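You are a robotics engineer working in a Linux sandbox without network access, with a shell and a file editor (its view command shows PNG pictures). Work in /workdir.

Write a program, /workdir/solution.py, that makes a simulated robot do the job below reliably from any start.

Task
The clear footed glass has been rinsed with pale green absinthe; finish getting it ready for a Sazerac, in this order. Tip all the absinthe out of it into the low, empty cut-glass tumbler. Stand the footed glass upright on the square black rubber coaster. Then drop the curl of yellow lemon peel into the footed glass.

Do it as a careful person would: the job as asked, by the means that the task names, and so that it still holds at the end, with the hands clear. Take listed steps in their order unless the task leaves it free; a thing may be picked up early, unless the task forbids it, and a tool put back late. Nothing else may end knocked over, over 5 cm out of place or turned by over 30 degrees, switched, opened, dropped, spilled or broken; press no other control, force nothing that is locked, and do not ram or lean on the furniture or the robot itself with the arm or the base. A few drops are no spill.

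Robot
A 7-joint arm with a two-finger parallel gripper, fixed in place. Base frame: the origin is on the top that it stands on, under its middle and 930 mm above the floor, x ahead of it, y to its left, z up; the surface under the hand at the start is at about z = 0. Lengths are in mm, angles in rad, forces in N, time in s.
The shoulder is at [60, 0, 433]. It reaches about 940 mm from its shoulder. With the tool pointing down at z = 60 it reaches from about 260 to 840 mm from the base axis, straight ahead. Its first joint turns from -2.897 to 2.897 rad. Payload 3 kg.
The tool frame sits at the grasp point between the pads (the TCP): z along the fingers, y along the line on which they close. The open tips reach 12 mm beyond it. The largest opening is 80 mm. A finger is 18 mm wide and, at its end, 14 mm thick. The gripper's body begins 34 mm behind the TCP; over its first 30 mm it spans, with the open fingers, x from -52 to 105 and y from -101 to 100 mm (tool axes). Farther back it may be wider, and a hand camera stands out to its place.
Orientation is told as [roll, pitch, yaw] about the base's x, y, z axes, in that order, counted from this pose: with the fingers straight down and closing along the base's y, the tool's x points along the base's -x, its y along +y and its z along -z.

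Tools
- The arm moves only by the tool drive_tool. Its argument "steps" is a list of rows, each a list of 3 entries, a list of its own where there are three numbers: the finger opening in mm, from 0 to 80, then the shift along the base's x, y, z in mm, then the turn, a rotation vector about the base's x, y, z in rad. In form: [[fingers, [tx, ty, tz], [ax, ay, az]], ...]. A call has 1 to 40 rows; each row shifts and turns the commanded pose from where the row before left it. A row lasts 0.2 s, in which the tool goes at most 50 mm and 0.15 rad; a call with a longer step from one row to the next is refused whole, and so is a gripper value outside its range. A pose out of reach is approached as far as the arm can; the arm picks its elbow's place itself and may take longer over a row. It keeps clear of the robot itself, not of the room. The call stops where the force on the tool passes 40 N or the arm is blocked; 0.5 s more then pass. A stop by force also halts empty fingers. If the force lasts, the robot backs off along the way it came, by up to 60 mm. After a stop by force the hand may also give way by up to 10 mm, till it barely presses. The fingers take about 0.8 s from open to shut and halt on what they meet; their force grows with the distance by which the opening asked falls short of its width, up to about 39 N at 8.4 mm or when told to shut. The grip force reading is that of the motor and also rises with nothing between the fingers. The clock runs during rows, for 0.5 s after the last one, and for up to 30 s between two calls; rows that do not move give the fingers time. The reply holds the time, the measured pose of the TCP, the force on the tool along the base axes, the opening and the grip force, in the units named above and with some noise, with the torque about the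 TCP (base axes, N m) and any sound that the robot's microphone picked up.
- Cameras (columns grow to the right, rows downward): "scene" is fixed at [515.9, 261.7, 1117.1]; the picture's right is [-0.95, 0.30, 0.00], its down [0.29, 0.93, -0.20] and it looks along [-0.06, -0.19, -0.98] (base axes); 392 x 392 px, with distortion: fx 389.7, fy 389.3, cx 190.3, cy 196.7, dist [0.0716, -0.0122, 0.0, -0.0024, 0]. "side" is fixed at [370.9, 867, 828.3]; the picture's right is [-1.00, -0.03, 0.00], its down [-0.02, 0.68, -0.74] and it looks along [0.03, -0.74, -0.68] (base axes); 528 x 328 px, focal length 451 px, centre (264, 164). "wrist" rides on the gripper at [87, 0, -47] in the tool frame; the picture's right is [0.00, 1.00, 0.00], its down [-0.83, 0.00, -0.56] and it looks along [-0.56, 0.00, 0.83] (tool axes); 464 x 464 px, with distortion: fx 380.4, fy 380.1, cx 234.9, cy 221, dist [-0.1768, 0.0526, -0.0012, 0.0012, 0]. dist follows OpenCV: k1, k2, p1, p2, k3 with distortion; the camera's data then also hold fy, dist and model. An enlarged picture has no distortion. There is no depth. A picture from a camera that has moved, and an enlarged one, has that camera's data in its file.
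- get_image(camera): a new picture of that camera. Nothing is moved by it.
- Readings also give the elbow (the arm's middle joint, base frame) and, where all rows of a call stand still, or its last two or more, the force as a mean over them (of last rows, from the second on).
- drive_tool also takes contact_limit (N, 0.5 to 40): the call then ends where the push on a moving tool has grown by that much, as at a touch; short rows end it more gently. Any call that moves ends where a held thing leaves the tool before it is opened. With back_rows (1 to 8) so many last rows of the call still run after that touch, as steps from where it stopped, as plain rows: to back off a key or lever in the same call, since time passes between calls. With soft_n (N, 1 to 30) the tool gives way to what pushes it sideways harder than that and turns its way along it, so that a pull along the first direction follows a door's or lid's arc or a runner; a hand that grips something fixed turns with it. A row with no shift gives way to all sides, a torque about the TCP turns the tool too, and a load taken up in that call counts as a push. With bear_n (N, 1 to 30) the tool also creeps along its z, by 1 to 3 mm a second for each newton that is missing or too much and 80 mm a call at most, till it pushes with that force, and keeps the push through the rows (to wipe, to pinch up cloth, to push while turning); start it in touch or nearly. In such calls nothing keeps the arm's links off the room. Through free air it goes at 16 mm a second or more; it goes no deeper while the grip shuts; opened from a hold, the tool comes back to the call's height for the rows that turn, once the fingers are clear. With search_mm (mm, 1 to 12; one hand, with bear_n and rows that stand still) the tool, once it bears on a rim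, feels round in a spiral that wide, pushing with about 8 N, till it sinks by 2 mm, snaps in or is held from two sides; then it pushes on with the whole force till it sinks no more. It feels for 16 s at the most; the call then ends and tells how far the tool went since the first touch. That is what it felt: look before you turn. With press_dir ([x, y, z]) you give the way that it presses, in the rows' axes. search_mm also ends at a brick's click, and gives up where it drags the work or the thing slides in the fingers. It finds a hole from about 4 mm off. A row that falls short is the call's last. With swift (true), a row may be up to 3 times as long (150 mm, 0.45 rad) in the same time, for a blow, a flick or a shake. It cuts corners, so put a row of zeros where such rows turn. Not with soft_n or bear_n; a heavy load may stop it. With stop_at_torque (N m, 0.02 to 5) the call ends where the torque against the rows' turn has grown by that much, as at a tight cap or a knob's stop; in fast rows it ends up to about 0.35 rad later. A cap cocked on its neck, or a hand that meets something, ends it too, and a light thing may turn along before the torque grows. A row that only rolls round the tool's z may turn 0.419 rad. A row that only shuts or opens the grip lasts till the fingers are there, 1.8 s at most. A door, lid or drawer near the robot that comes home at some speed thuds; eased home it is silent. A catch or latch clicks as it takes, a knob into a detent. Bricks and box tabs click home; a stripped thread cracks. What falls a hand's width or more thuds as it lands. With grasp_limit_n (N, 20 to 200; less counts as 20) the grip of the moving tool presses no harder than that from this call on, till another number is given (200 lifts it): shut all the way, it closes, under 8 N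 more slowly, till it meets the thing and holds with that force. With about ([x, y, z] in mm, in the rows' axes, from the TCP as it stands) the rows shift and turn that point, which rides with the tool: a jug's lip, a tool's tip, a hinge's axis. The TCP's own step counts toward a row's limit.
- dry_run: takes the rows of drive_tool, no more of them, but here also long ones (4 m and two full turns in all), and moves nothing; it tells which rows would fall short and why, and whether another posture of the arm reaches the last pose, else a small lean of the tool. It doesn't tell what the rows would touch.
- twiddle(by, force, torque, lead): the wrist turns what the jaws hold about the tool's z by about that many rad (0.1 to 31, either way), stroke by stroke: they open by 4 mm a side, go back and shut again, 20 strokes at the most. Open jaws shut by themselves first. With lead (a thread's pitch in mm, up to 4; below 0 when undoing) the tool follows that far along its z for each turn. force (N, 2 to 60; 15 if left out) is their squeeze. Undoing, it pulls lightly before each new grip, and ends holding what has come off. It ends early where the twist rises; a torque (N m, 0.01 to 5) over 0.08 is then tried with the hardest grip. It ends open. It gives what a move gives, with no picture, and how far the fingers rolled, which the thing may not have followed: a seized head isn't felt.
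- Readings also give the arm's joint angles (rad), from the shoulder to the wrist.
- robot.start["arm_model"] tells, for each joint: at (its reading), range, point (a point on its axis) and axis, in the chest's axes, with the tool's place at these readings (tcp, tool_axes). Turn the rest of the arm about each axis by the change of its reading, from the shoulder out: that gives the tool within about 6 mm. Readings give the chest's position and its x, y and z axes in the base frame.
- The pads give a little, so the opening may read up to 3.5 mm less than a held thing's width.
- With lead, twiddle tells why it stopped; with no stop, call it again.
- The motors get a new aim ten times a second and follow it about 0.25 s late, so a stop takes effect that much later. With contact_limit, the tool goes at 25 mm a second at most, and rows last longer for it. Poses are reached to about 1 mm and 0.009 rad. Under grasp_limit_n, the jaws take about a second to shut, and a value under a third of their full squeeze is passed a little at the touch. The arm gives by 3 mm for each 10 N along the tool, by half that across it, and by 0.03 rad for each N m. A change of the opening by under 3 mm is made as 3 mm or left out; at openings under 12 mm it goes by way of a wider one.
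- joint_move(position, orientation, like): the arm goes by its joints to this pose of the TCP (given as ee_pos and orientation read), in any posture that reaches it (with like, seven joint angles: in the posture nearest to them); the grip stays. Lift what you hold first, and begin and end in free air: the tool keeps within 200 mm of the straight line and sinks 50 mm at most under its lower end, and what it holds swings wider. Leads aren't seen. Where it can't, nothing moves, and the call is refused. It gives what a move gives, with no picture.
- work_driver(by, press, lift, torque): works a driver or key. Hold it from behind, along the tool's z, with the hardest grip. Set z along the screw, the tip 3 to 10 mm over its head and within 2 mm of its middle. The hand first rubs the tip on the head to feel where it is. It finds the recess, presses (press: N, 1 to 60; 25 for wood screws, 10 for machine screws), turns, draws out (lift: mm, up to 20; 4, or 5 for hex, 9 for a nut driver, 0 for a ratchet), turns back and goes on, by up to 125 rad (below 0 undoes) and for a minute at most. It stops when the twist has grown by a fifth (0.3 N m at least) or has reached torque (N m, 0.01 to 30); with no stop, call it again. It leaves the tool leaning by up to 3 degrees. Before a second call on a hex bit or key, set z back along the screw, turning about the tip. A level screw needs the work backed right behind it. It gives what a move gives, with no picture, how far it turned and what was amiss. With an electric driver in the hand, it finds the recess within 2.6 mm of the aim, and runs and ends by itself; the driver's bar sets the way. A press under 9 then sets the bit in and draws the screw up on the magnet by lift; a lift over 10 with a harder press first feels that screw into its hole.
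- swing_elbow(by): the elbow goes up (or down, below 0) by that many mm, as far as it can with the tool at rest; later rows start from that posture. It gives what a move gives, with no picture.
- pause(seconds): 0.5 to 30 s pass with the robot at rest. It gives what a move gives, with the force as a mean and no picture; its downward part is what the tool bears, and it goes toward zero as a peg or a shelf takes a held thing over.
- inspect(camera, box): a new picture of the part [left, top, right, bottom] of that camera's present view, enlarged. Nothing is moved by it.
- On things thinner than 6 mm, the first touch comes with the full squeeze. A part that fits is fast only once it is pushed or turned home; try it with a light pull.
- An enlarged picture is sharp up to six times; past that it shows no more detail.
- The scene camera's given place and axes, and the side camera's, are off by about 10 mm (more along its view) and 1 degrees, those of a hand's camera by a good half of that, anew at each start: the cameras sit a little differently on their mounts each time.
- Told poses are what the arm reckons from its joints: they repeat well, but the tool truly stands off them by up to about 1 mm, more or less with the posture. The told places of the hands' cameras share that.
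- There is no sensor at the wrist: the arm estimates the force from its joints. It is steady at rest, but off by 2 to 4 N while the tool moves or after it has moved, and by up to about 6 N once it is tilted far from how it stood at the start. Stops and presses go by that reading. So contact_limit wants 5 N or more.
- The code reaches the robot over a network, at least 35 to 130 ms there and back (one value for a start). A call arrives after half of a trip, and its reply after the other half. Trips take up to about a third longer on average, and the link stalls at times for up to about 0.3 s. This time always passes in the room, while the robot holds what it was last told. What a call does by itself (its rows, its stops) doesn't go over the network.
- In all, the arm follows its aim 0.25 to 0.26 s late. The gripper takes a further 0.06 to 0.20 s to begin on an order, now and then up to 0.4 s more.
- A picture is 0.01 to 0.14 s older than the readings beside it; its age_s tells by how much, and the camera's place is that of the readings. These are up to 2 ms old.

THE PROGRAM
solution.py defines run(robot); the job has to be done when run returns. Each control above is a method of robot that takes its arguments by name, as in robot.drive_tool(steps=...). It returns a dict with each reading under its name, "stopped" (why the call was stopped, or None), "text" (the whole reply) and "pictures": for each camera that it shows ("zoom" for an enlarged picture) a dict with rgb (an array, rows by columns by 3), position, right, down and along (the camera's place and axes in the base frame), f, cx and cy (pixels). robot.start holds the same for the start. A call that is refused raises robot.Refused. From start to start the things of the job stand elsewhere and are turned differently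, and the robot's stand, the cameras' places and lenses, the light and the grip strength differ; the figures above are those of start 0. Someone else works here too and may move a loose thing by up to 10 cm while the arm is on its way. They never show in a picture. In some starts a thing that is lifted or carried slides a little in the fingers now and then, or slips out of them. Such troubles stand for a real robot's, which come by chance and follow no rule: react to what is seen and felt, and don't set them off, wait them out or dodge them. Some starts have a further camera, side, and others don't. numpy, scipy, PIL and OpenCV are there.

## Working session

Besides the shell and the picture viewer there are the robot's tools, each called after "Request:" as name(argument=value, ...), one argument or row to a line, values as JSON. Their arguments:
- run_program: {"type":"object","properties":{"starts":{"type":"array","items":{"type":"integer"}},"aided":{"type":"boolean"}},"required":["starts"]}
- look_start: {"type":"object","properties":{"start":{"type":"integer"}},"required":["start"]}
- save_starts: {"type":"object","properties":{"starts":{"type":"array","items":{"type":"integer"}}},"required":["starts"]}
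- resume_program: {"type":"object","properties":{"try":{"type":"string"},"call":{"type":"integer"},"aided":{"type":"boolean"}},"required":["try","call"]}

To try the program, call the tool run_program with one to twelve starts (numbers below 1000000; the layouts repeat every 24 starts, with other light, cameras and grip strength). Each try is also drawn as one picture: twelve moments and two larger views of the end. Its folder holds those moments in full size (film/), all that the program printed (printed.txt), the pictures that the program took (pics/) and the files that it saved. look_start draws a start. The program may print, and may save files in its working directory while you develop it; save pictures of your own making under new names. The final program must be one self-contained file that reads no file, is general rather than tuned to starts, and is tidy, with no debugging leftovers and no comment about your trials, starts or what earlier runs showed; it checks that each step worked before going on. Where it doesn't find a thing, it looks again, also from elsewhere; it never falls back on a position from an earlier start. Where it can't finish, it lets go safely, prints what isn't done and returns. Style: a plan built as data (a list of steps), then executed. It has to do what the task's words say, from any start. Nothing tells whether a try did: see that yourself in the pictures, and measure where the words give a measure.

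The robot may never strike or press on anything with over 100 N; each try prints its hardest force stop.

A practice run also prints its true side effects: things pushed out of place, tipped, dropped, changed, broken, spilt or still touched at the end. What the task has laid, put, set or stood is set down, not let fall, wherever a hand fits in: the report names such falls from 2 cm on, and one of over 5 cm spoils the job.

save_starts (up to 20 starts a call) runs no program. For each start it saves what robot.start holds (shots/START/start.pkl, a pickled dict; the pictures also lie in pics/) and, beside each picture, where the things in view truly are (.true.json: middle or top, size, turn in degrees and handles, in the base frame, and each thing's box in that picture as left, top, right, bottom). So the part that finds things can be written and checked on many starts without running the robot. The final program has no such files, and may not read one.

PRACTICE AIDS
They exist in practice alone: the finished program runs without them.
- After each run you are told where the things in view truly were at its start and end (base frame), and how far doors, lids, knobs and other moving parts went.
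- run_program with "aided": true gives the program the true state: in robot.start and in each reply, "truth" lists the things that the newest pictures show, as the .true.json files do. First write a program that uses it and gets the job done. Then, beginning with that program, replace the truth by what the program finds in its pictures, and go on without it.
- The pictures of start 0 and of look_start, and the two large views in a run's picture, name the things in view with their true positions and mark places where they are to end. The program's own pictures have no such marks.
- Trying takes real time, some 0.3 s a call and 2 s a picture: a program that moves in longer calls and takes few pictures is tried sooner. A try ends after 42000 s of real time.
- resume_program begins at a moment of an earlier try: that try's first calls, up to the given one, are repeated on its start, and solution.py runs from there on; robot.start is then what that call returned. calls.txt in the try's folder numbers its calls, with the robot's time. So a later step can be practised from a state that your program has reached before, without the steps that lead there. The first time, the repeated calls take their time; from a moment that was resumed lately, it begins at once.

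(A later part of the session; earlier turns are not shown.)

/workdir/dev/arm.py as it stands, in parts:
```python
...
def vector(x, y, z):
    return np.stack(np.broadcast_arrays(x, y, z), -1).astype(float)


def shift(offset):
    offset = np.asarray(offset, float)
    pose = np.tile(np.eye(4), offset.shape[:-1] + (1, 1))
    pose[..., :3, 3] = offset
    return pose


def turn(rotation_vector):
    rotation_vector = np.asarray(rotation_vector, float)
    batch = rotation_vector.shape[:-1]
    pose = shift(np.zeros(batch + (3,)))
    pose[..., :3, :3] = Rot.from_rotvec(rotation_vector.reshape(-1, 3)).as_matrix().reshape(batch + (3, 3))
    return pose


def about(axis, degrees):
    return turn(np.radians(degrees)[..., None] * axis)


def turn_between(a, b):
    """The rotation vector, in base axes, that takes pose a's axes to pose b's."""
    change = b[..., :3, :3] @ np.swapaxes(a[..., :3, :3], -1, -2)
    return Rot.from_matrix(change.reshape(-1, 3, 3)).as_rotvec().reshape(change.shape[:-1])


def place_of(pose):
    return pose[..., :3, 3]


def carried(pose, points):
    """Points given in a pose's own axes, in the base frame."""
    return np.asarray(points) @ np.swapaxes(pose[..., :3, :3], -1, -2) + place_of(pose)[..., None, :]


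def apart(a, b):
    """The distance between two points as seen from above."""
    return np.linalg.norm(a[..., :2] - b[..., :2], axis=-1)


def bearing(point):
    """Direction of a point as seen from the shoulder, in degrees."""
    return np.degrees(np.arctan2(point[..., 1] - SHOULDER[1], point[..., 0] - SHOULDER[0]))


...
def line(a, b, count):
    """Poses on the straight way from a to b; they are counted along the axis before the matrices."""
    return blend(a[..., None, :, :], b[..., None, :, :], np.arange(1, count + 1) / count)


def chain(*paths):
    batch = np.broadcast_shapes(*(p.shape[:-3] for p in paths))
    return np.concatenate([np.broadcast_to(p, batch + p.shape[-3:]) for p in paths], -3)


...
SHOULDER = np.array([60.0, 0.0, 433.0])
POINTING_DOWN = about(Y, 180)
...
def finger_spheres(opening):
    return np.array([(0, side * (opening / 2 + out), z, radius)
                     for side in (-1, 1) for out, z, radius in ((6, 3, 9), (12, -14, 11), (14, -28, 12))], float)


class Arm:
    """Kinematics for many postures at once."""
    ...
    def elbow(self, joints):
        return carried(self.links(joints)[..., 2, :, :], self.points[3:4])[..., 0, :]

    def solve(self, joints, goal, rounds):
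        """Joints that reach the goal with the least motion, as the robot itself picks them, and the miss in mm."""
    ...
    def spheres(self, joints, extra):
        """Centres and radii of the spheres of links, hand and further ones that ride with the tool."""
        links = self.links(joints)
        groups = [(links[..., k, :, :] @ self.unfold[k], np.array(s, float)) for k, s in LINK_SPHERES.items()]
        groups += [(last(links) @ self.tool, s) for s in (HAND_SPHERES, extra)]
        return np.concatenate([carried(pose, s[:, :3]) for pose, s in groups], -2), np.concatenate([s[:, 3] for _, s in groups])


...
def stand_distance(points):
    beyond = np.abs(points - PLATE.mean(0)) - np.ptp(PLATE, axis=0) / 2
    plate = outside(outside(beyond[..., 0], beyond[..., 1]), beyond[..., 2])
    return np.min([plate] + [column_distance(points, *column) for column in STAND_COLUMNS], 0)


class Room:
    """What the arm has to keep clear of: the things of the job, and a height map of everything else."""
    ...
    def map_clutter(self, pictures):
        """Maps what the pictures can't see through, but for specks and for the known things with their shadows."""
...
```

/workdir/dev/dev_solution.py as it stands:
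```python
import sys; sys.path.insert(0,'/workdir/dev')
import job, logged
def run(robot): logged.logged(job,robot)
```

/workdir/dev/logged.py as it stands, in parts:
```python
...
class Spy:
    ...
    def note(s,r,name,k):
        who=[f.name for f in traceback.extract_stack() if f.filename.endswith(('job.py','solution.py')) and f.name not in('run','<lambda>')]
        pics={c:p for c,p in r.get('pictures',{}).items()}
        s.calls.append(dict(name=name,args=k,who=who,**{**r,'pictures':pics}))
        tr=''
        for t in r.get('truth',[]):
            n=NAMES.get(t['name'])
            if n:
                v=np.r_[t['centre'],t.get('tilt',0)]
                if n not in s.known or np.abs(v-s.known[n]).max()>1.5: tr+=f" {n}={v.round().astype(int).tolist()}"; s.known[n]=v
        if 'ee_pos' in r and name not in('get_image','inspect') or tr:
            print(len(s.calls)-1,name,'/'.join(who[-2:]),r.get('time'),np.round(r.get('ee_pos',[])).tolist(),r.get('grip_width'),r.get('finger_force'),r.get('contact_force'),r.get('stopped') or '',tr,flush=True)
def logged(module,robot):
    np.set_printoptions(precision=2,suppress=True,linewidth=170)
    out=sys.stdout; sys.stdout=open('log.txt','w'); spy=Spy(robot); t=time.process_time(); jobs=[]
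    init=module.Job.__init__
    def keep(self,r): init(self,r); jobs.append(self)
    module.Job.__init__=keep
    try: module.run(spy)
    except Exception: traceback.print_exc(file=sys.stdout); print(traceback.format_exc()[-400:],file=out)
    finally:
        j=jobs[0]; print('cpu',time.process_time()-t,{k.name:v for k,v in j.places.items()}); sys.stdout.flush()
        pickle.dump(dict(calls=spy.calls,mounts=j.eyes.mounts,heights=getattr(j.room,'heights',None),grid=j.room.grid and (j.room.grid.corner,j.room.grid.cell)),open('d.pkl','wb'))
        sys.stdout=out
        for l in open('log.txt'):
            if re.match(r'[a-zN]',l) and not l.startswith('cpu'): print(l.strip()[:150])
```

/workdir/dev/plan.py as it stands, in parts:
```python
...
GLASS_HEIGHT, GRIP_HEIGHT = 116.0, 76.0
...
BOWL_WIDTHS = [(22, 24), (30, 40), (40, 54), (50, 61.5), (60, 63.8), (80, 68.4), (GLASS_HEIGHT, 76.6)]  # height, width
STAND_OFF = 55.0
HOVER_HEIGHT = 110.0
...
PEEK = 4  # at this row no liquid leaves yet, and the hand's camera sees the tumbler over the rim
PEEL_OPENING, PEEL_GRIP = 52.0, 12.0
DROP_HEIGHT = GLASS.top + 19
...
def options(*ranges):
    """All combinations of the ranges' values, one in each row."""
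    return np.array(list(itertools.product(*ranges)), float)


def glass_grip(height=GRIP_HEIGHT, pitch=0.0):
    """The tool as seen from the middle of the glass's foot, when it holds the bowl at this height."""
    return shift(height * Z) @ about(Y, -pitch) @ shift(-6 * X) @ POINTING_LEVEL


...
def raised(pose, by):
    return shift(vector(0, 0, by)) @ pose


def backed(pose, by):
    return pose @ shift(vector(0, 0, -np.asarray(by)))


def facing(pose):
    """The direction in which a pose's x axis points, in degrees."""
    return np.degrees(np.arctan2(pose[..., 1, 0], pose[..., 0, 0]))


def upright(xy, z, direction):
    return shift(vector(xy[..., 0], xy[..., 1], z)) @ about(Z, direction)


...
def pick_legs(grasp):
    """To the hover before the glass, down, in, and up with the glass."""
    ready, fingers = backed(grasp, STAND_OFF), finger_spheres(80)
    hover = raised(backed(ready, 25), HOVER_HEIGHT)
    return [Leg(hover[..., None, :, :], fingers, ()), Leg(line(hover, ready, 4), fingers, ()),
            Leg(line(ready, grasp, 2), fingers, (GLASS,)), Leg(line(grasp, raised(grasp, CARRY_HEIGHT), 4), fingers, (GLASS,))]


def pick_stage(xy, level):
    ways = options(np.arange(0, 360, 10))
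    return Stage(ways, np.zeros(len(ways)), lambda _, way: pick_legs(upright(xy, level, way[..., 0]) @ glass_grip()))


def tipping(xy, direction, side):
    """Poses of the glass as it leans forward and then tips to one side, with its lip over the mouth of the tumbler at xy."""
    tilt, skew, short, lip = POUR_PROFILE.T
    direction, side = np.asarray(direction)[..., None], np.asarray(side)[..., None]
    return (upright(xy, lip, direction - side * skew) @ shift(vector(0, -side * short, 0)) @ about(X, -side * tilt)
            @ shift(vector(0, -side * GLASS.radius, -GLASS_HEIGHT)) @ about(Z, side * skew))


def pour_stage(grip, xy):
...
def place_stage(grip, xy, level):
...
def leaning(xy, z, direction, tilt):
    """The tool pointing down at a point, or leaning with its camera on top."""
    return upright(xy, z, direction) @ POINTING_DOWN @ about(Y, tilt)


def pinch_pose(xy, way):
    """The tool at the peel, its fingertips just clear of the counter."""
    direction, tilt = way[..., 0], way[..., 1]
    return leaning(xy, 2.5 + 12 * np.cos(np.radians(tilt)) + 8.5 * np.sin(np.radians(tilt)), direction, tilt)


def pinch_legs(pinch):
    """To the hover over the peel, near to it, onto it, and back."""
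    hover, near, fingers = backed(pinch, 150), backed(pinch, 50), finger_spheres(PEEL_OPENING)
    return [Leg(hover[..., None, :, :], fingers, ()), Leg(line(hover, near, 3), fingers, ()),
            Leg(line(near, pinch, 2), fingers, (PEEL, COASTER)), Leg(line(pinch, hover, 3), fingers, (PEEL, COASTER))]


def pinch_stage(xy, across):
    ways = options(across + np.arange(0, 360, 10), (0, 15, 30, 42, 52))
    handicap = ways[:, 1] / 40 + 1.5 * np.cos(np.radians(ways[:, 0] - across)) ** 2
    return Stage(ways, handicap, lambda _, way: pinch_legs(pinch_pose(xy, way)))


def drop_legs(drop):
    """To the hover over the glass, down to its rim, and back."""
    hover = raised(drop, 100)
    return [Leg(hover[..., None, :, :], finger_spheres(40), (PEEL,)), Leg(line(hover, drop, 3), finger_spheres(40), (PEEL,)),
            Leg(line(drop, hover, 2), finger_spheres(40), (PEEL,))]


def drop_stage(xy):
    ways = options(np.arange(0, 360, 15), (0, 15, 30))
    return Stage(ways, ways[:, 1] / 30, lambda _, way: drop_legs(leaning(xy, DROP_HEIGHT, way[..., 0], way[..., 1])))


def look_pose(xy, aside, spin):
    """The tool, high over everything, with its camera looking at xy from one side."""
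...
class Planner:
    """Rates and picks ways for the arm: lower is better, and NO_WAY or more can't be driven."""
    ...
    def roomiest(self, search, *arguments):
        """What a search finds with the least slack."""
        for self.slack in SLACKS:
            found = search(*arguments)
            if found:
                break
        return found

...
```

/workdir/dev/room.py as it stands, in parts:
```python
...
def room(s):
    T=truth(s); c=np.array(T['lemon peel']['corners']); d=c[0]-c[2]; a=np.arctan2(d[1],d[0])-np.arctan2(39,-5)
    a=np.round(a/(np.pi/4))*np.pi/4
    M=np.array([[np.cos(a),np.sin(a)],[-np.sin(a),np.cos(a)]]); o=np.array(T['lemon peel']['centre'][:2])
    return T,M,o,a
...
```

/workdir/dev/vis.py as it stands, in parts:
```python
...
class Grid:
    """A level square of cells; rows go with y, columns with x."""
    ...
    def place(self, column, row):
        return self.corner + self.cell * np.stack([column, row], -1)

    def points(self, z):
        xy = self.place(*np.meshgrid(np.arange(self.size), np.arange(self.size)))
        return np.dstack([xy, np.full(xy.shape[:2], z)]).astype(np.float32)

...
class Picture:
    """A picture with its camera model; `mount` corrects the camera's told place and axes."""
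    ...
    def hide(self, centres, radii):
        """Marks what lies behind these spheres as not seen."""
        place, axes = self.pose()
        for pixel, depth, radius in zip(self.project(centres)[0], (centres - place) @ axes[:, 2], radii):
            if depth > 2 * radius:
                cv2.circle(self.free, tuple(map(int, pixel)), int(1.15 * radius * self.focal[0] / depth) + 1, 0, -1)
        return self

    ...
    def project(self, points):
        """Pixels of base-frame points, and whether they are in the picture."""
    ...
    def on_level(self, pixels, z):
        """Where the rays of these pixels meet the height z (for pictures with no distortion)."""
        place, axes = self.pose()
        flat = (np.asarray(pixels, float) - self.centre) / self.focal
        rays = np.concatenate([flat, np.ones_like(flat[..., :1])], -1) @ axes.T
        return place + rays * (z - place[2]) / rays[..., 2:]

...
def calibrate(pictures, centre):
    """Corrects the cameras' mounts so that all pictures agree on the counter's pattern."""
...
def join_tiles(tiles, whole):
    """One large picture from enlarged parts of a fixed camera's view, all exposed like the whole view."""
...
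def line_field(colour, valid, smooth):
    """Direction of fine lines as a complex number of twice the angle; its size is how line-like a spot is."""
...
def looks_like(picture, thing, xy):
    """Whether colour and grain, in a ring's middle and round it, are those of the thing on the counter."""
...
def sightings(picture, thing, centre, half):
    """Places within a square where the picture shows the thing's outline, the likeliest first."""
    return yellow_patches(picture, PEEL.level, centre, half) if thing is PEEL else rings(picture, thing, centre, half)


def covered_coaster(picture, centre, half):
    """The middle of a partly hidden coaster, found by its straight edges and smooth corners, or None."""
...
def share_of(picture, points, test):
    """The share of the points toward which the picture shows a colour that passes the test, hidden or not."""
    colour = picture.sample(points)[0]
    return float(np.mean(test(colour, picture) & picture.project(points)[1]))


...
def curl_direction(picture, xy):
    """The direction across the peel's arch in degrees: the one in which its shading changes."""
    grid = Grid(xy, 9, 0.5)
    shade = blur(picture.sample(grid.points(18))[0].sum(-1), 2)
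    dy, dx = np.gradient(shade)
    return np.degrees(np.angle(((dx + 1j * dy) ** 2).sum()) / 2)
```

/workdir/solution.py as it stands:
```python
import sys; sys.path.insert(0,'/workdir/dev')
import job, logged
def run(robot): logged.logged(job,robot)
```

```bash
cd /workdir/dev; cat > body.py <<'EOF'
from contextlib import suppress

from plan import *

# ---------------------------------------------------------------- moving and looking

RIM_RADIUS = 36.9
# Spheres that cover the footed glass in a picture, from the middle of its foot.
GLASS_COVER = np.array([(0, 0, z, r) for z, r in ((6, 30), (45, 26), (60, 28), (75, 29.5), (90, 31), (105, 32.5), (116, 34))])


class Setback(Exception):
    """Something went otherwise than planned."""


def roll_pitch_yaw(pose):
    yaw = facing(pose @ POINTING_DOWN)
    rest = about(Z, -yaw) @ pose @ POINTING_DOWN
    return [float(np.arctan2(-rest[1, 2], rest[1, 1])), float(np.arctan2(-rest[2, 0], rest[0, 0])), float(np.radians(yaw))]


def best_rim(picture, poses):
    """Which of these poses of the footed glass puts its rim best on the lines of a close picture; None if none does."""
    angle = np.radians(np.arange(0, 361, 4))
    rim = vector(RIM_RADIUS * np.cos(angle), RIM_RADIUS * np.sin(angle), GLASS_HEIGHT)
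    pixels_per_mm = picture.focal[0] / np.linalg.norm(carried(poses, [GLASS_HEIGHT * Z]).mean(0) - picture.told_place)
    field = line_field(picture.rgb.astype(np.float32), np.ones_like(picture.free, bool), 0.8 * pixels_per_mm)
    pixels, inside = picture.project(carried(poses, rim))
    step = np.diff(pixels[..., 0] + 1j * pixels[..., 1]) + 1e-6
    seen = ndimage.map_coordinates(field, np.moveaxis(pixels[:, 1:, ::-1] + pixels[:, :-1, ::-1], -1, 0) / 2, order=1)
    support = -(np.real(seen * np.conj(step / np.abs(step)) ** 2) * inside[:, 1:]).sum(1) / np.maximum(inside.sum(1), 55)
    best_rim.score = support.max()
    return np.argmax(support) if support.max() > 0.45 else None


class Hand:
    """Drives the tool and remembers the way back to free air."""

    def __init__(self, robot, planner):
        self.robot, self.planner, self.reading = robot, planner, robot.start
        self.opening, self.trail = 80.0, []
        self.grip = None  # the tool as seen from the footed glass, while it is held

    @property
    def pose(self):
        axes = Rot.from_euler("xyz", self.reading["orientation"]).as_rotvec()
        return shift(self.reading["ee_pos"]) @ turn(axes) @ POINTING_DOWN

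    @property
    def glass(self):
        return self.pose @ np.linalg.inv(self.grip)

    @property
    def joints(self):
        return np.array(self.reading["joint angles"])

    @property
    def width(self):
        return self.reading["grip_width"]

    def set_fingers(self, opening):
        self.opening = opening
        self.reading = self.robot.drive_tool(steps=[[opening, [0, 0, 0], [0, 0, 0]]], grasp_limit_n=30)

    def wait(self, seconds):
        self.reading = self.robot.pause(seconds=seconds)

    def run(self, path, speed, turn_rate=0.5, **limits):
        """Follows a path of poses and notes the way; returns why the tool was stopped, or None."""
        fine = [self.pose]
        for goal in path:
            seconds = max(np.linalg.norm(place_of(goal - fine[-1])) / speed, np.linalg.norm(turn_between(fine[-1], goal)) / turn_rate)
            fine.extend(line(fine[-1], goal, int(np.ceil(seconds / 0.2))) if seconds > 1e-3 else [])
        for first in range(1, len(fine), 40):
            poses = np.array([self.pose] + fine[first:first + 40])
            rows = zip(np.diff(place_of(poses), axis=0), turn_between(poses[:-1], poses[1:]))
            self.reading = self.robot.drive_tool(steps=[[self.opening, a.tolist(), b.tolist()] for a, b in rows], **limits)
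            misses = np.linalg.norm(place_of(poses - self.pose), axis=1) + 100 * np.linalg.norm(turn_between(poses, self.pose), axis=1)
            stopped = self.reading["stopped"] or ("it fell short" if misses[-1] > 8 else None)
            self.trail.extend(poses[:np.argmin(misses) if stopped else -1])
            if stopped:
                return stopped
        return None

    def enter(self, path, speed, turn_rate=0.5, **limits):
        """Goes in among the things."""
        stopped = self.run(path, speed, turn_rate, **limits)
        if stopped:
            raise Setback(f"the hand was stopped ({stopped})")

    def feel(self, path):
        """Goes in slowly, and stops at a touch."""
        self.enter(path, 25, contact_limit=10)

    def move(self, path, speed, **limits):
        """Goes toward or through free air, a way that is never gone back."""
        trail, self.trail = self.trail, []
        try:
            self.enter(path, speed, **limits)
        finally:
            self.trail = trail

    def retrace(self, keep=0):
        """Goes back the way that it came in, but for the first poses of that way."""
        path, self.trail = self.trail[keep:][::-1], self.trail[:keep]
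        self.move(path[2::3] + path[-1:], 70)

    def withdraw(self):
        """Backs the open fingers out and rises."""
        self.trail = []
        away = backed(self.pose, STAND_OFF)
        self.move([away], 25, contact_limit=10)
        self.move([raised(away, HOVER_HEIGHT)], 70)

    def travel(self, goal, touching=()):
        """Goes through free air to another posture, in short hops that keep to a clear path."""
        for choice in range(3):
            ways = self.planner.roomiest(self.planner.transits, self.joints, goal, finger_spheres(self.width), touching)
            for corners in ways[choice:choice + 1]:
                with suppress(self.robot.Refused):
                    for a, b in zip(corners, corners[1:]):
                        for joints in np.linspace(a, b, int(np.abs(b - a).max() / 0.8) + 2)[1:]:
                            self.hop(joints)
                    return
        raise Setback("there is no clear way for the arm")

    def hop(self, joints):
        pose = self.planner.arm.pose(joints)
        self.reading = self.robot.joint_move(position=place_of(pose).tolist(), orientation=roll_pitch_yaw(pose), like=joints.tolist())
        if self.reading["stopped"]:
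            raise Setback(f"the arm was stopped ({self.reading['stopped']})")


class Eyes:
    """Takes pictures in which the robot's own body and the glass that it holds are marked as hiding the view."""

    def __init__(self, robot, hand):
        self.robot, self.hand = robot, hand
        self.mounts = {"scene": np.zeros(6), "wrist": np.zeros(6)}
        self.first_pose = hand.pose

    def masked(self, picture):
        arm, joints = self.hand.planner.arm, self.hand.joints
        picture.hide(*arm.spheres(joints, finger_spheres(self.hand.width)))
        picture.hide(np.linspace(SHOULDER, arm.elbow(joints), 5), [75] * 5)
        return picture if self.hand.grip is None else without_glass(picture, self.hand.glass)

    def model(self, camera):
        """The camera as it stands now, with no new picture."""
        picture = Picture(self.robot.start["pictures"][camera], self.mounts[camera])
        if camera == "wrist":
            change = self.hand.pose @ np.linalg.inv(self.first_pose)
            picture.told_place, picture.told_axes = carried(change, [picture.told_place])[0], change[:3, :3] @ picture.told_axes
        return picture

    def whole(self, camera):
        return self.masked(Picture(self.robot.get_image(camera=camera)["pictures"][camera], self.mounts[camera]))

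    def part(self, camera, box):
        return self.robot.inspect(camera=camera, box=[float(edge) for edge in box])["pictures"]["zoom"]

    def zoom(self, camera, point, half):
        """An enlarged picture of what lies within `half` mm of a point."""
        model = self.model(camera)
        size = np.array(model.rgb.shape[1::-1])
        reach = size / size.min() * min(half * model.focal[0] / np.linalg.norm(point - model.told_place), size.min() / 2)
        middle = np.clip(model.project(point)[0], reach, size - reach)
        return self.masked(Picture(self.part(camera, np.r_[middle - reach, middle + reach]), self.mounts[camera]))

    def mosaic(self, camera, count):
        """The camera's whole view, enlarged piece by piece."""
        whole = self.whole(camera)
        size = np.tile(whole.rgb.shape[1::-1], 2)
        boxes = [np.clip(np.r_[cell, cell + 1] * size / count + [-3, -3, 3, 3], 0, size) for cell in options(range(count), range(count))]
        return self.masked(join_tiles([self.part(camera, box) for box in boxes], whole))


def without_glass(picture, glass):
    return picture.hide(carried(glass, GLASS_COVER[:, :3]), GLASS_COVER[:, 3])
EOF
cat > job.py <<'EOF'
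from body import *

# ---------------------------------------------------------------- the job

JOB_THINGS = (GLASS, TUMBLER, COASTER, PEEL)
TRIES = 6
DEBUG = print


class Job:
    def __init__(self, robot):
        self.room = Room()
        self.planner = Planner(Arm(robot.start), self.room)
        self.hand = Hand(robot, self.planner)
        self.eyes = Eyes(robot, self.hand)
        self.places = self.room.places  # where the things stand; a thing in the hand has no place
        self.lost = set()  # things that aren't at their places any more
        self.done = set()  # steps whose checks have passed
        self.views = []
        self.across = 0.0  # the direction across the peel's arch
        self.home = None  # where the thing in the hand was taken from
        self.first_width = self.first_pitch = 0.0  # how the glass read when it was taken
        self.way = None  # how the glass is to be tipped

    # -------- finding things

    def spot(self, picture, thing, centre, half):
        """The places near a centre where the picture shows the thing and where it can stand."""
        tall = [xy for other, xy in self.places.items() if min(other.top, thing.top) > 50 and other not in self.lost | {thing}]
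        by_outline = thing is PEEL or (thing in (GLASS, TUMBLER) and self.way is not None)
        return [xy for xy in sightings(picture, thing, centre, half)
                if stand_distance(np.r_[xy, 80]) > -10 and apart(xy, SHOULDER) < 950 and all(apart(xy, other) > 60 for other in tall)
                and (by_outline or thing in self.places and apart(xy, self.places[thing]) < 8 or looks_like(picture, thing, xy))]

    def measure(self, picture, thing, centre, half):
        """Takes a thing's place from a picture, and tells whether it shows there."""
        for xy in self.spot(picture, thing, centre, half)[:1]:
            DEBUG("SEEN", thing.name, xy)
            self.places[thing] = xy
            self.lost.discard(thing)
            if thing is PEEL:
                self.across = curl_direction(picture, xy)
            return True
        return False

    def close_up(self, camera, thing, half):
        return self.eyes.zoom(camera, np.r_[self.places[thing], thing.level], half)

    def look_at(self, xy):
        """Brings the hand's camera over a place, from another side than the last time."""
        side = (-1) ** len(self.views)
        joints = np.array([np.radians(bearing(xy)), -0.2, 0, 2.2, 0, 1.4, 0])
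        self.hand.travel(self.planner.arm.solve(joints, look_pose(xy, -70 * side, 45 * side), 30)[0])
        self.views.append(self.eyes.whole("wrist"))

    def survey(self):
        """Spots the things from above, visits them with the hand's camera, and sets both cameras right by the pictures."""
        close_ups = {}
        for _ in range(2):
            if not all(thing in self.places for thing in JOB_THINGS) or not close_ups:
                overview = self.eyes.mosaic("scene", 4)
                middle = overview.on_level(overview.centre, 0)[:2]
                self.views.append(overview)
                for thing in (GLASS, MIXER, TUMBLER, COASTER, PEEL):
                    if thing not in self.places:
                        self.measure(overview, thing, middle, 620)
                for thing in sorted(self.places.keys() - close_ups.keys(), key=lambda t: bearing(self.places[t])):
                    self.look_at(self.places[thing])
                    close_ups[thing] = self.close_up("wrist", thing, 130)
        while len(self.views) < 6:
            self.look_at(middle)
        calibrate(self.views, middle)
        seen = {thing for thing, picture in close_ups.items() if self.measure(picture, thing, self.places[thing], 60)}
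        self.lost = set(JOB_THINGS) - seen

    def map_room(self):
        self.find_lost()
        self.room.map_clutter(self.views + [self.eyes.whole("scene")])

    def guesses(self, thing):
        """Where to look for a thing: where it was, where the scene camera shows its like, then all over the counter."""
        if thing in self.places:
            yield self.places[thing]
        for _ in range(2):
            overview = self.eyes.mosaic("scene", 4)
            middle = overview.on_level(overview.centre, 0)[:2]
            yield from self.spot(overview, thing, middle, 620)[:3]
            yield middle
        for swing, radius in options((0, 30, -30, 60, -60), (330, 620)):
            yield carried(upright(SHOULDER, 0, bearing(middle) + swing), [radius * X])[0, :2]

    def search(self, thing):
        for xy in self.guesses(thing):
            with suppress(Setback):
                self.look_at(xy)
                if self.measure(self.eyes.zoom("wrist", np.r_[xy, thing.level], 170), thing, xy, 170):
                    return
        raise Setback(f"the {thing.name} can't be found")

    def glance(self, thing):
        """Looks with the scene camera whether a thing has been moved; tells whether it shows."""
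        before = self.places.get(thing)
        if before is None or not self.measure(self.close_up("scene", thing, 160), thing, before, 115):
            return False
        if apart(before, self.places[thing]) < 10:
            self.places[thing] = before
        return True

    def expect(self, thing, picture):
        """Refines a thing's place just before the hand goes there; it's a setback if the thing has gone elsewhere."""
        before = self.places[thing]
        if not self.measure(picture, thing, before, 10):
            self.lost.add(thing)
            raise Setback(f"the {thing.name} isn't where it was")

    def find_lost(self):
        """Finds what has gone missing. Where the scene camera can't do that, the hand is freed to search."""
        for thing in [thing for thing in JOB_THINGS if thing in self.lost]:
            if self.hand.grip is not None and not self.glance(thing):
                self.carry_glass(*self.home)
                if not self.glance(thing):
                    self.set_glass_down(self.home[1])
            if thing in self.lost:
                self.search(thing)

    def route(self, stages, joints=None):
        routes = self.planner.roomiest(self.planner.routes, stages, joints)
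        if not routes:
            raise Setback("the arm has no room for it")
        DEBUG("ROUTE", self.planner.slack, routes[0])
        return routes[0][:2]

    # -------- the glass

    def stages_in_hand(self, grip):
        pour = [] if POUR in self.done else [pour_stage(grip, self.places[TUMBLER])]
        return pour + [place_stage(grip, self.places[COASTER], COASTER.top)]

    def take_glass(self):
        """Grips the bowl from the side, in a posture from which the arm can do all that is left to do with the glass."""
        if self.hand.grip is not None:
            return
        level = COASTER.top if apart(self.places[GLASS], self.places[COASTER]) < COASTER_HALF else 0.0
        posture, (direction,) = self.route([pick_stage(self.places[GLASS], level)] + self.stages_in_hand(glass_grip()))
        self.hand.set_fingers(80)
        self.hand.travel(posture)
        self.expect(GLASS, self.close_up("wrist", GLASS, 150))
        glass = upright(self.places[GLASS], level, direction)
        self.hand.feel(pick_legs(glass @ glass_grip())[1].path)
        poses = glass @ shift(options(np.arange(-9, 9.1, 0.75), np.arange(-9, 9.1, 0.75), np.arange(-4, 4.1, 0.8)))
        best = best_rim(self.eyes.whole("wrist"), poses)
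        DEBUG("READY", best is not None and place_of(poses[best]), best_rim.score)
        if best is None:
            self.lost.add(GLASS)
            raise Setback("the footed glass isn't before the hand")
        self.places[GLASS] = place_of(poses[best])[:2]
        legs = pick_legs(upright(self.places[GLASS], level, direction) @ glass_grip())
        self.hand.feel(chain(legs[1].path[-1:], legs[2].path))
        self.hand.set_fingers(0)
        if not 63 < self.hand.width < 74:
            self.hand.set_fingers(80)
            self.lost.add(GLASS)
            raise Setback("the fingers haven't met the footed glass")
        self.hand.grip, self.hand.trail, self.home = glass_grip(), [], (self.places.pop(GLASS), level)
        self.first_width, self.first_pitch = self.hand.width, self.seen_pitch(GRIP_HEIGHT) or 0.0
        self.hand.move(legs[3].path, 60)

    def holds_glass(self):
        return self.hand.width > 18 and self.hand.reading["finger_force"] > 5

    def seen_pitch(self, height, picture=None):
        """By how much the glass leans away from the hand that holds it at this height, or None if its rim doesn't show."""
        trials = options(np.arange(-30, 30.1, 0.5), (-1.5, 0, 1.5), (-1.5, 0, 1.5))
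        poses = self.hand.pose @ np.linalg.inv(glass_grip(height, trials[:, 0])) @ shift(vector(trials[:, 1], trials[:, 2], 0))
        best = best_rim(picture or self.eyes.whole("wrist"), poses)
        DEBUG("PITCH", round(height, 1), best is not None and trials[best], round(best_rim.score, 2))
        return None if best is None else trials[best, 0]

    def check_grip(self, picture=None):
        """Notes how far the glass has slid in the fingers, by its taper, and how far it has leant, by its rim."""
        if not self.holds_glass():
            raise Setback("the footed glass has slipped out of the fingers")
        heights, widths = np.array(BOWL_WIDTHS).T
        height = np.interp(np.interp(GRIP_HEIGHT, heights, widths) + self.hand.width - self.first_width, widths, heights)
        pitch = self.seen_pitch(height, picture)
        if pitch is not None:
            self.hand.grip = glass_grip(height, pitch - self.first_pitch if abs(pitch - self.first_pitch) > 5 else 0.0)

    def carry_to_tumbler(self):
        self.check_grip()
        for thing in (MIXER, TUMBLER):
            self.glance(thing)
        stages = self.stages_in_hand(self.hand.grip)
        _, way = self.route(stages, self.hand.joints)
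        self.hand.move(stages[0].legs(self.hand.pose, way)[0].path, 110)
        self.way = facing(self.hand.glass), way[1]

    def tip_glass(self):
        """Leans the glass till the camera sees the tumbler, aims anew, tips it right over and lets it drain."""
        self.check_grip()
        self.hand.enter(tipping(self.places[TUMBLER], *self.way)[:PEEK + 1] @ self.hand.grip, 50, 0.25)
        picture, mark = self.eyes.whole("wrist"), len(self.hand.trail)
        self.check_grip(picture)
        self.expect(TUMBLER, picture)
        self.hand.enter(tipping(self.places[TUMBLER], *self.way)[PEEK:] @ self.hand.grip, 40, 0.25)
        self.hand.wait(3)
        self.hand.retrace(mark)

    def check_empty(self):
        """In the glass that leans forward, what is left would gather on the far wall."""
        picture = self.eyes.whole("wrist")
        angle, z = np.meshgrid(np.radians(np.arange(-40, 41, 2)), np.arange(52, 90))
        pool = share_of(picture, carried(self.hand.glass, vector(30 * np.cos(angle), 30 * np.sin(angle), z)), deep_green)
        DEBUG("POOL", pool)
        self.check_grip(picture)
        self.hand.retrace()
        if pool > 0.08:
            raise Setback("there is still absinthe in the footed glass")

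    def carry_glass(self, xy, level):
        stage = place_stage(self.hand.grip, xy, level)
        _, way = self.route([stage], self.hand.joints)
        self.hand.move(stage.legs(self.hand.pose, way)[0].path, 110)

    def set_glass_down(self, level):
        """Lowers the glass till it touches, lets go and withdraws."""
        standing = upright(place_of(self.hand.glass), level, facing(self.hand.glass))
        self.check_grip()
        self.hand.feel([raised(standing, 25) @ self.hand.grip])
        for _ in range(3):
            self.check_grip()
            if self.hand.run([raised(standing, -12) @ self.hand.grip], 10, contact_limit=6) and self.holds_glass():
                DEBUG("TOUCH", place_of(self.hand.glass))
                if place_of(self.hand.glass)[2] < level + 7:
                    self.release_glass()
                    return
        raise Setback("the footed glass doesn't come to stand")

    def release_glass(self):
        self.places[GLASS], self.hand.grip = place_of(self.hand.glass)[:2], None
        self.hand.set_fingers(80)
        self.hand.withdraw()

    def stand_glass(self):
        self.check_grip()
        for thing in (MIXER, COASTER):
            self.glance(thing)
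        self.carry_glass(self.places[COASTER], COASTER.top)
        self.set_glass_down(COASTER.top)

    def view_glass(self):
        """A close picture of the standing glass from above; it also refines the glass's place."""
        self.look_at(self.places[GLASS])
        picture = self.close_up("wrist", GLASS, 150)
        if not self.measure(picture, GLASS, self.places[GLASS], 40):
            self.lost.add(GLASS)
            raise Setback("the footed glass doesn't stand where it was left")
        return picture

    def check_standing(self):
        self.lost.add(COASTER)
        for _ in range(2):
            picture = without_glass(self.view_glass(), upright(self.places[GLASS], COASTER.top, 0))
            xy = covered_coaster(picture, self.places[GLASS], 110)
            DEBUG("UNDER", xy, covered_coaster.score, self.places[GLASS])
            if xy is not None:
                self.places[COASTER] = xy
                self.lost.discard(COASTER)
                if apart(xy, self.places[GLASS]) < 10:
                    return
        raise Setback("the footed glass isn't in the middle of the coaster")

    # -------- the peel

    def holds_peel(self):
        y, z = np.meshgrid(np.arange(-12, 12.1, 0.5), np.arange(-12, 16.1, 0.5))
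        share = share_of(self.eyes.whole("wrist"), carried(self.hand.pose, vector(8, y, z)), lemon_yellow)
        DEBUG("HELD", share)
        return share > 0.1

    def take_peel(self):
        if PEEL not in self.places or apart(self.places[PEEL], self.places[GLASS]) < GLASS.radius:
            return
        for thing in (MIXER, PEEL):
            self.glance(thing)
        posture, way = self.route([pinch_stage(self.places[PEEL], self.across)])
        self.hand.set_fingers(PEEL_OPENING)
        self.hand.travel(posture)
        self.expect(PEEL, self.close_up("wrist", PEEL, 150))
        self.hand.feel(pinch_legs(pinch_pose(self.places[PEEL], way))[1].path)
        self.expect(PEEL, self.close_up("wrist", PEEL, 150))
        pinch = pinch_pose(self.places[PEEL], way)
        if self.hand.run(pinch_legs(pinch)[2].path, 25, contact_limit=8) and np.linalg.norm(place_of(pinch - self.hand.pose)) > 8:
            raise Setback("the fingers have met something above the lemon peel")
        self.hand.set_fingers(PEEL_GRIP)
        self.home = self.places.pop(PEEL), 0.0
        self.hand.retrace()
        if not self.holds_peel():
            raise Setback("the lemon peel isn't in the fingers")

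    def drop_peel(self):
        if PEEL in self.places:
            return
        posture, way = self.route([drop_stage(self.places[GLASS])])
        self.hand.travel(posture)
        self.expect(GLASS, self.close_up("wrist", GLASS, 150))
        self.hand.feel(drop_legs(leaning(self.places[GLASS], DROP_HEIGHT, *way))[1].path)
        if not self.holds_peel():
            raise Setback("the lemon peel has slipped out of the fingers")
        self.hand.set_fingers(44)
        self.places[PEEL] = self.places[GLASS]
        self.hand.retrace()

    def check_garnish(self):
        for _ in range(2):
            picture = self.view_glass()
            share = share_of(picture, Grid(self.places[GLASS], 24, 0.5).points(58), lemon_yellow)
            DEBUG("GARNISH", share)
            if share > 0.02:
                self.places[PEEL] = self.places[GLASS]
                return
        self.lost.add(PEEL)
        raise Setback("the lemon peel isn't in the footed glass")

    # -------- setbacks

    def recover(self):
        """Notes what has left the fingers, brings the hand back into free air and finds what is missing."""
        if self.hand.grip is not None and not self.holds_glass():
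            self.lost.add(GLASS)
            self.release_glass()
        if self.home and PEEL not in self.places and not self.holds_peel():
            self.lost.add(PEEL)
            self.places[PEEL] = self.home[0]
        self.hand.retrace()
        self.find_lost()

    def let_go(self):
        """Puts what the hand holds back where it was taken from."""
        self.lost.clear()
        with suppress(Setback):
            self.recover()
        if self.hand.grip is not None:
            with suppress(Setback):
                self.carry_glass(*self.home)
            self.set_glass_down(self.home[1])
        elif self.home and PEEL not in self.places:
            posture, way = self.route([pinch_stage(self.home[0], self.across)])
            self.hand.travel(posture)
            self.hand.feel([raised(pinch_pose(self.home[0], way), 5)])
            self.hand.set_fingers(PEEL_OPENING)
            self.hand.retrace()


# A step is done by its actions, unless it has been done before; then its check has to pass.
Step = namedtuple("Step", "what actions check")
FIND = Step("find the things", (Job.survey,), Job.map_room)
POUR = Step("tip the absinthe into the tumbler", (Job.take_glass, Job.carry_to_tumbler, Job.tip_glass), Job.check_empty)
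STAND = Step("stand the footed glass on the coaster", (Job.take_glass, Job.stand_glass), Job.check_standing)
GARNISH = Step("drop the lemon peel into the footed glass", (Job.take_peel, Job.drop_peel), Job.check_garnish)
PLAN = [FIND, POUR, STAND, GARNISH, STAND]


def carry_out(job, step):
    """Tries a step till its check passes; tells whether it did."""
    for attempt in range(TRIES):
        try:
            if attempt:
                job.recover()
            for action in () if step in job.done else step.actions:
                action(job)
            job.done.discard(step)
            step.check(job)
            job.done.add(step)
            return True
        except Setback as setback:
            print(f"Setback in the step '{step.what}': {setback}.")
    return False


def run(robot):
    job = Job(robot)
    if not all(carry_out(job, step) for step in PLAN):
        with suppress(Setback):
            job.let_go()
        print("Not done:", "; ".join(step.what for step in dict.fromkeys(PLAN) if step not in job.done))
EOF
python3 - <<'EOF'
def sub(f,a,b):
    s=open(f).read(); assert s.count(a)==1,(f,a,s.count(a)); open(f,'w').write(s.replace(a,b))
sub('logged.py',"heights=getattr(j.room,'heights',None)","heights=None if j.room.field is None else ((j.room.field<0).sum(-1)*6).astype(np.int16)")
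sub('logged.py',"not in('run','<lambda>')","not in('run','<lambda>','carry_out','<genexpr>')")
sub('logged.py',"if re.match(r'[a-zN]',l) and not l.startswith('cpu'): print(l.strip()[:150])","if re.match(r'Setback|Not done',l): print(l.strip().replace('Setback in the step','')[:170])")
sub('logged.py',"r.get('stopped') or ''","(r.get('stopped') or '')[:70]")
EOF
cp dev_solution.py ../solution.py; python3 -c "import job"
```

```text
(no output)
```

Request:
run_program(
  starts=[2,8,9,10],
  aided=true,
)

```text
start 2: the program ran to its end; ended at 223 s after 143 calls; force stops 0; side effects: none; picture: runs/012_start2/film.png
truly, at the start (base frame, mm): footed glass middle [79.0, 664.0, 58.0], turned 90.0 degrees; cut-glass tumbler middle [200.0, 266.0, 42.0], turned -28.0 degrees; rubber coaster middle [519.0, 653.0, 2.0], turned 91.0 degrees; lemon peel middle [200.0, 731.0, 13.0]; ice cube middle [480.0, 512.0, 105.0], turned -52.0 degrees; ice cube middle [461.0, 504.0, 91.0], turned -155.0 degrees; ice cube middle [490.0, 494.0, 90.0], turned -63.0 degrees; mixing glass middle [481.0, 513.0, 75.0], turned -90.0 degrees; bar spoon middle [468.0, 314.0, 8.0], turned 175.0 degrees; gift box lid middle [442.0, 48.0, 123.0], turned to -0.0 degrees (shut 0.0, open 170.0); julep strainer middle [479.0, 256.0, 11.0], turned -94.0 degrees
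truly, at the end (base frame, mm): footed glass middle [81.0, 665.0, 58.0], turned 94.0 degrees; cut-glass tumbler middle [200.0, 266.0, 42.0], turned -28.0 degrees; rubber coaster middle [519.0, 653.0, 2.0], turned 91.0 degrees; lemon peel middle [200.0, 731.0, 13.0]; ice cube middle [461.0, 504.0, 91.0], turned -155.0 degrees; ice cube middle [480.0, 512.0, 105.0], turned -52.0 degrees; mixing glass middle [481.0, 513.0, 75.0], turned -90.0 degrees; ice cube middle [490.0, 494.0, 90.0], turned -63.0 degrees
truly, parts that move: gift box lid turns from 0 (shut) to 170 (open) degrees: -0 at the start, -0 to -0 on the way, -0 at the end; right bar cupboard drawer slides from 0 (shut) to 455 (open) mm: 0 at the start, 0 to 0 on the way, 0 at the end
 'tip the absinthe into the tumbler': the tumbler isn't where it was.
 'tip the absinthe into the tumbler': the tumbler isn't where it was.
 'tip the absinthe into the tumbler': the tumbler isn't where it was.
 'tip the absinthe into the tumbler': the tumbler isn't where it was.
 'tip the absinthe into the tumbler': the tumbler isn't where it was.
 'tip the absinthe into the tumbler': the tumbler isn't where it was.
Not done: tip the absinthe into the tumbler; stand the footed glass on the coaster; drop the lemon peel into the footed glass

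start 8: the program ran to its end; ended at 186 s after 120 calls; force stops 0; side effects: none; picture: runs/012_start8/film.png
truly, at the start (base frame, mm): footed glass middle [489.0, 460.0, 58.0], turned 149.0 degrees; cut-glass tumbler middle [318.0, 167.0, 42.0], turned -158.0 degrees; rubber coaster middle [291.0, -17.0, 2.0], turned -153.0 degrees; lemon peel middle [658.0, 375.0, 13.0]
truly, at the end (base frame, mm): footed glass middle [489.0, 460.0, 58.0], turned 148.0 degrees; cut-glass tumbler middle [318.0, 167.0, 42.0], turned -158.0 degrees; rubber coaster middle [291.0, -17.0, 2.0], turned -153.0 degrees; lemon peel middle [658.0, 375.0, 13.0]; ice cube middle [594.0, 13.0, 91.0], turned 160.0 degrees; ice cube middle [614.0, 6.0, 105.0], turned -97.0 degrees; mixing glass middle [615.0, 6.0, 75.0], turned -135.0 degrees; ice cube middle [608.0, -14.0, 90.0], turned -108.0 degrees
truly, parts that move: gift box lid turns from 0 (shut) to 170 (open) degrees: -0 at the start, -0 to -0 on the way, -0 at the end
 'tip the absinthe into the tumbler': the tumbler isn't where it was.
 'tip the absinthe into the tumbler': the tumbler isn't where it was.
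 'tip the absinthe into the tumbler': the tumbler isn't where it was.
 'tip the absinthe into the tumbler': the tumbler isn't where it was.
 'tip the absinthe into the tumbler': the tumbler isn't where it was.
 'tip the absinthe into the tumbler': the tumbler isn't where it was.
Not done: tip the absinthe into the tumbler; stand the footed glass on the coaster; drop the lemon peel into the footed glass

start 9: the program ran to its end; ended at 182 s after 125 calls; force stops 0; side effects: none; picture: runs/012_start9/film.png
truly, at the start (base frame, mm): footed glass middle [452.0, 286.0, 58.0], turned -103.0 degrees; cut-glass tumbler middle [116.0, 420.0, 42.0], turned 99.0 degrees; rubber coaster middle [284.0, 504.0, 2.0], turned 61.0 degrees; lemon peel middle [375.0, 49.0, 13.0]; ice cube middle [192.0, 175.0, 105.0], turned 173.0 degrees; ice cube middle [200.0, 195.0, 91.0], turned 70.0 degrees; ice cube middle [172.0, 181.0, 90.0], turned 162.0 degrees; mixing glass middle [192.0, 174.0, 75.0], turned 135.0 degrees
truly, at the end (base frame, mm): footed glass middle [453.0, 285.0, 58.0], turned -108.0 degrees; cut-glass tumbler middle [116.0, 420.0, 42.0], turned 99.0 degrees; rubber coaster middle [284.0, 504.0, 2.0], turned 61.0 degrees; lemon peel middle [375.0, 49.0, 13.0]; ice cube middle [200.0, 195.0, 91.0], turned 70.0 degrees; ice cube middle [192.0, 175.0, 105.0], turned 173.0 degrees; mixing glass middle [192.0, 174.0, 75.0], turned 135.0 degrees; ice cube middle [172.0, 181.0, 90.0], turned 162.0 degrees; atomiser cap middle [436.0, -192.0, 111.0], turned 135.0 degrees; atomiser button middle [436.0, -192.0, 113.0], slid to -0.0 (shut 0.0, open 4.0); small white dish middle [366.0, -151.0, 10.0], turned 135.0 degrees; soda water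 bottle middle [536.0, -195.0, 140.0], turned 135.0 degrees; absinthe atomiser middle [436.0, -192.0, 53.0], turned 135.0 degrees
truly, parts that move: atomiser button slides from 0 (shut) to 4 (open) mm: -0 at the start, -0 to -0 on the way, -0 at the end; gift box lid turns from 0 (shut) to 170 (open) degrees: -0 at the start, -0 to -0 on the way, -0 at the end; right bar cupboard drawer slides from 0 (shut) to 455 (open) mm: 0 at the start, 0 to 0 on the way, 0 at the end
 'tip the absinthe into the tumbler': the tumbler isn't where it was.
 'tip the absinthe into the tumbler': the tumbler isn't where it was.
 'tip the absinthe into the tumbler': the tumbler isn't where it was.
 'tip the absinthe into the tumbler': the tumbler isn't where it was.
 'tip the absinthe into the tumbler': the tumbler isn't where it was.
 'tip the absinthe into the tumbler': the tumbler isn't where it was.
Not done: tip the absinthe into the tumbler; stand the footed glass on the coaster; drop the lemon peel into the footed glass

start 10: the program ran to its end; ended at 293 s after 180 calls; force stops 0; side effects: footed glass is still touched; cut tumbler is still touched; picture: runs/012_start10/film.png
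truly, at the start (base frame, mm): footed glass middle [260.0, -372.0, 58.0], turned -50.0 degrees; cut-glass tumbler middle [449.0, -186.0, 42.0], turned 141.0 degrees; rubber coaster middle [324.0, -211.0, 2.0], turned -158.0 degrees; lemon peel middle [191.0, 22.0, 13.0]; ice cube middle [456.0, -22.0, 105.0], turned -7.0 degrees; ice cube middle [476.0, -28.0, 90.0], turned -18.0 degrees; ice cube middle [448.0, -41.0, 91.0], turned -110.0 degrees; mixing glass middle [456.0, -20.0, 75.0], turned -45.0 degrees; bar spoon middle [674.0, -83.0, 8.0], turned -140.0 degrees; julep strainer middle [724.0, -117.0, 11.0], turned -49.0 degrees
truly, at the end (base frame, mm): footed glass middle [260.0, -374.0, 62.0], turned 87.0 degrees; cut-glass tumbler middle [449.0, -185.0, 42.0], turned 141.0 degrees; rubber coaster middle [324.0, -211.0, 2.0], turned -158.0 degrees; lemon peel middle [191.0, 22.0, 13.0]; ice cube middle [448.0, -41.0, 91.0], turned -110.0 degrees; mixing glass middle [456.0, -20.0, 75.0], turned -45.0 degrees; ice cube middle [456.0, -22.0, 105.0], turned -7.0 degrees; ice cube middle [476.0, -28.0, 90.0], turned -18.0 degrees
 'tip the absinthe into the tumbler': the tumbler isn't where it was.
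 'tip the absinthe into the tumbler': the tumbler isn't where it was.
 'tip the absinthe into the tumbler': the tumbler isn't where it was.
 'tip the absinthe into the tumbler': the tumbler isn't where it was.
 'tip the absinthe into the tumbler': the footed glass doesn't come to stand.
 'tip the absinthe into the tumbler': the hand was stopped (stopped in row 1: the arm was blocked (forearm on something outside); the commanded pose is now the measured o
Not done: tip the absinthe into the tumbler; stand the footed glass on the coaster; drop the lemon peel into the footed glass
```

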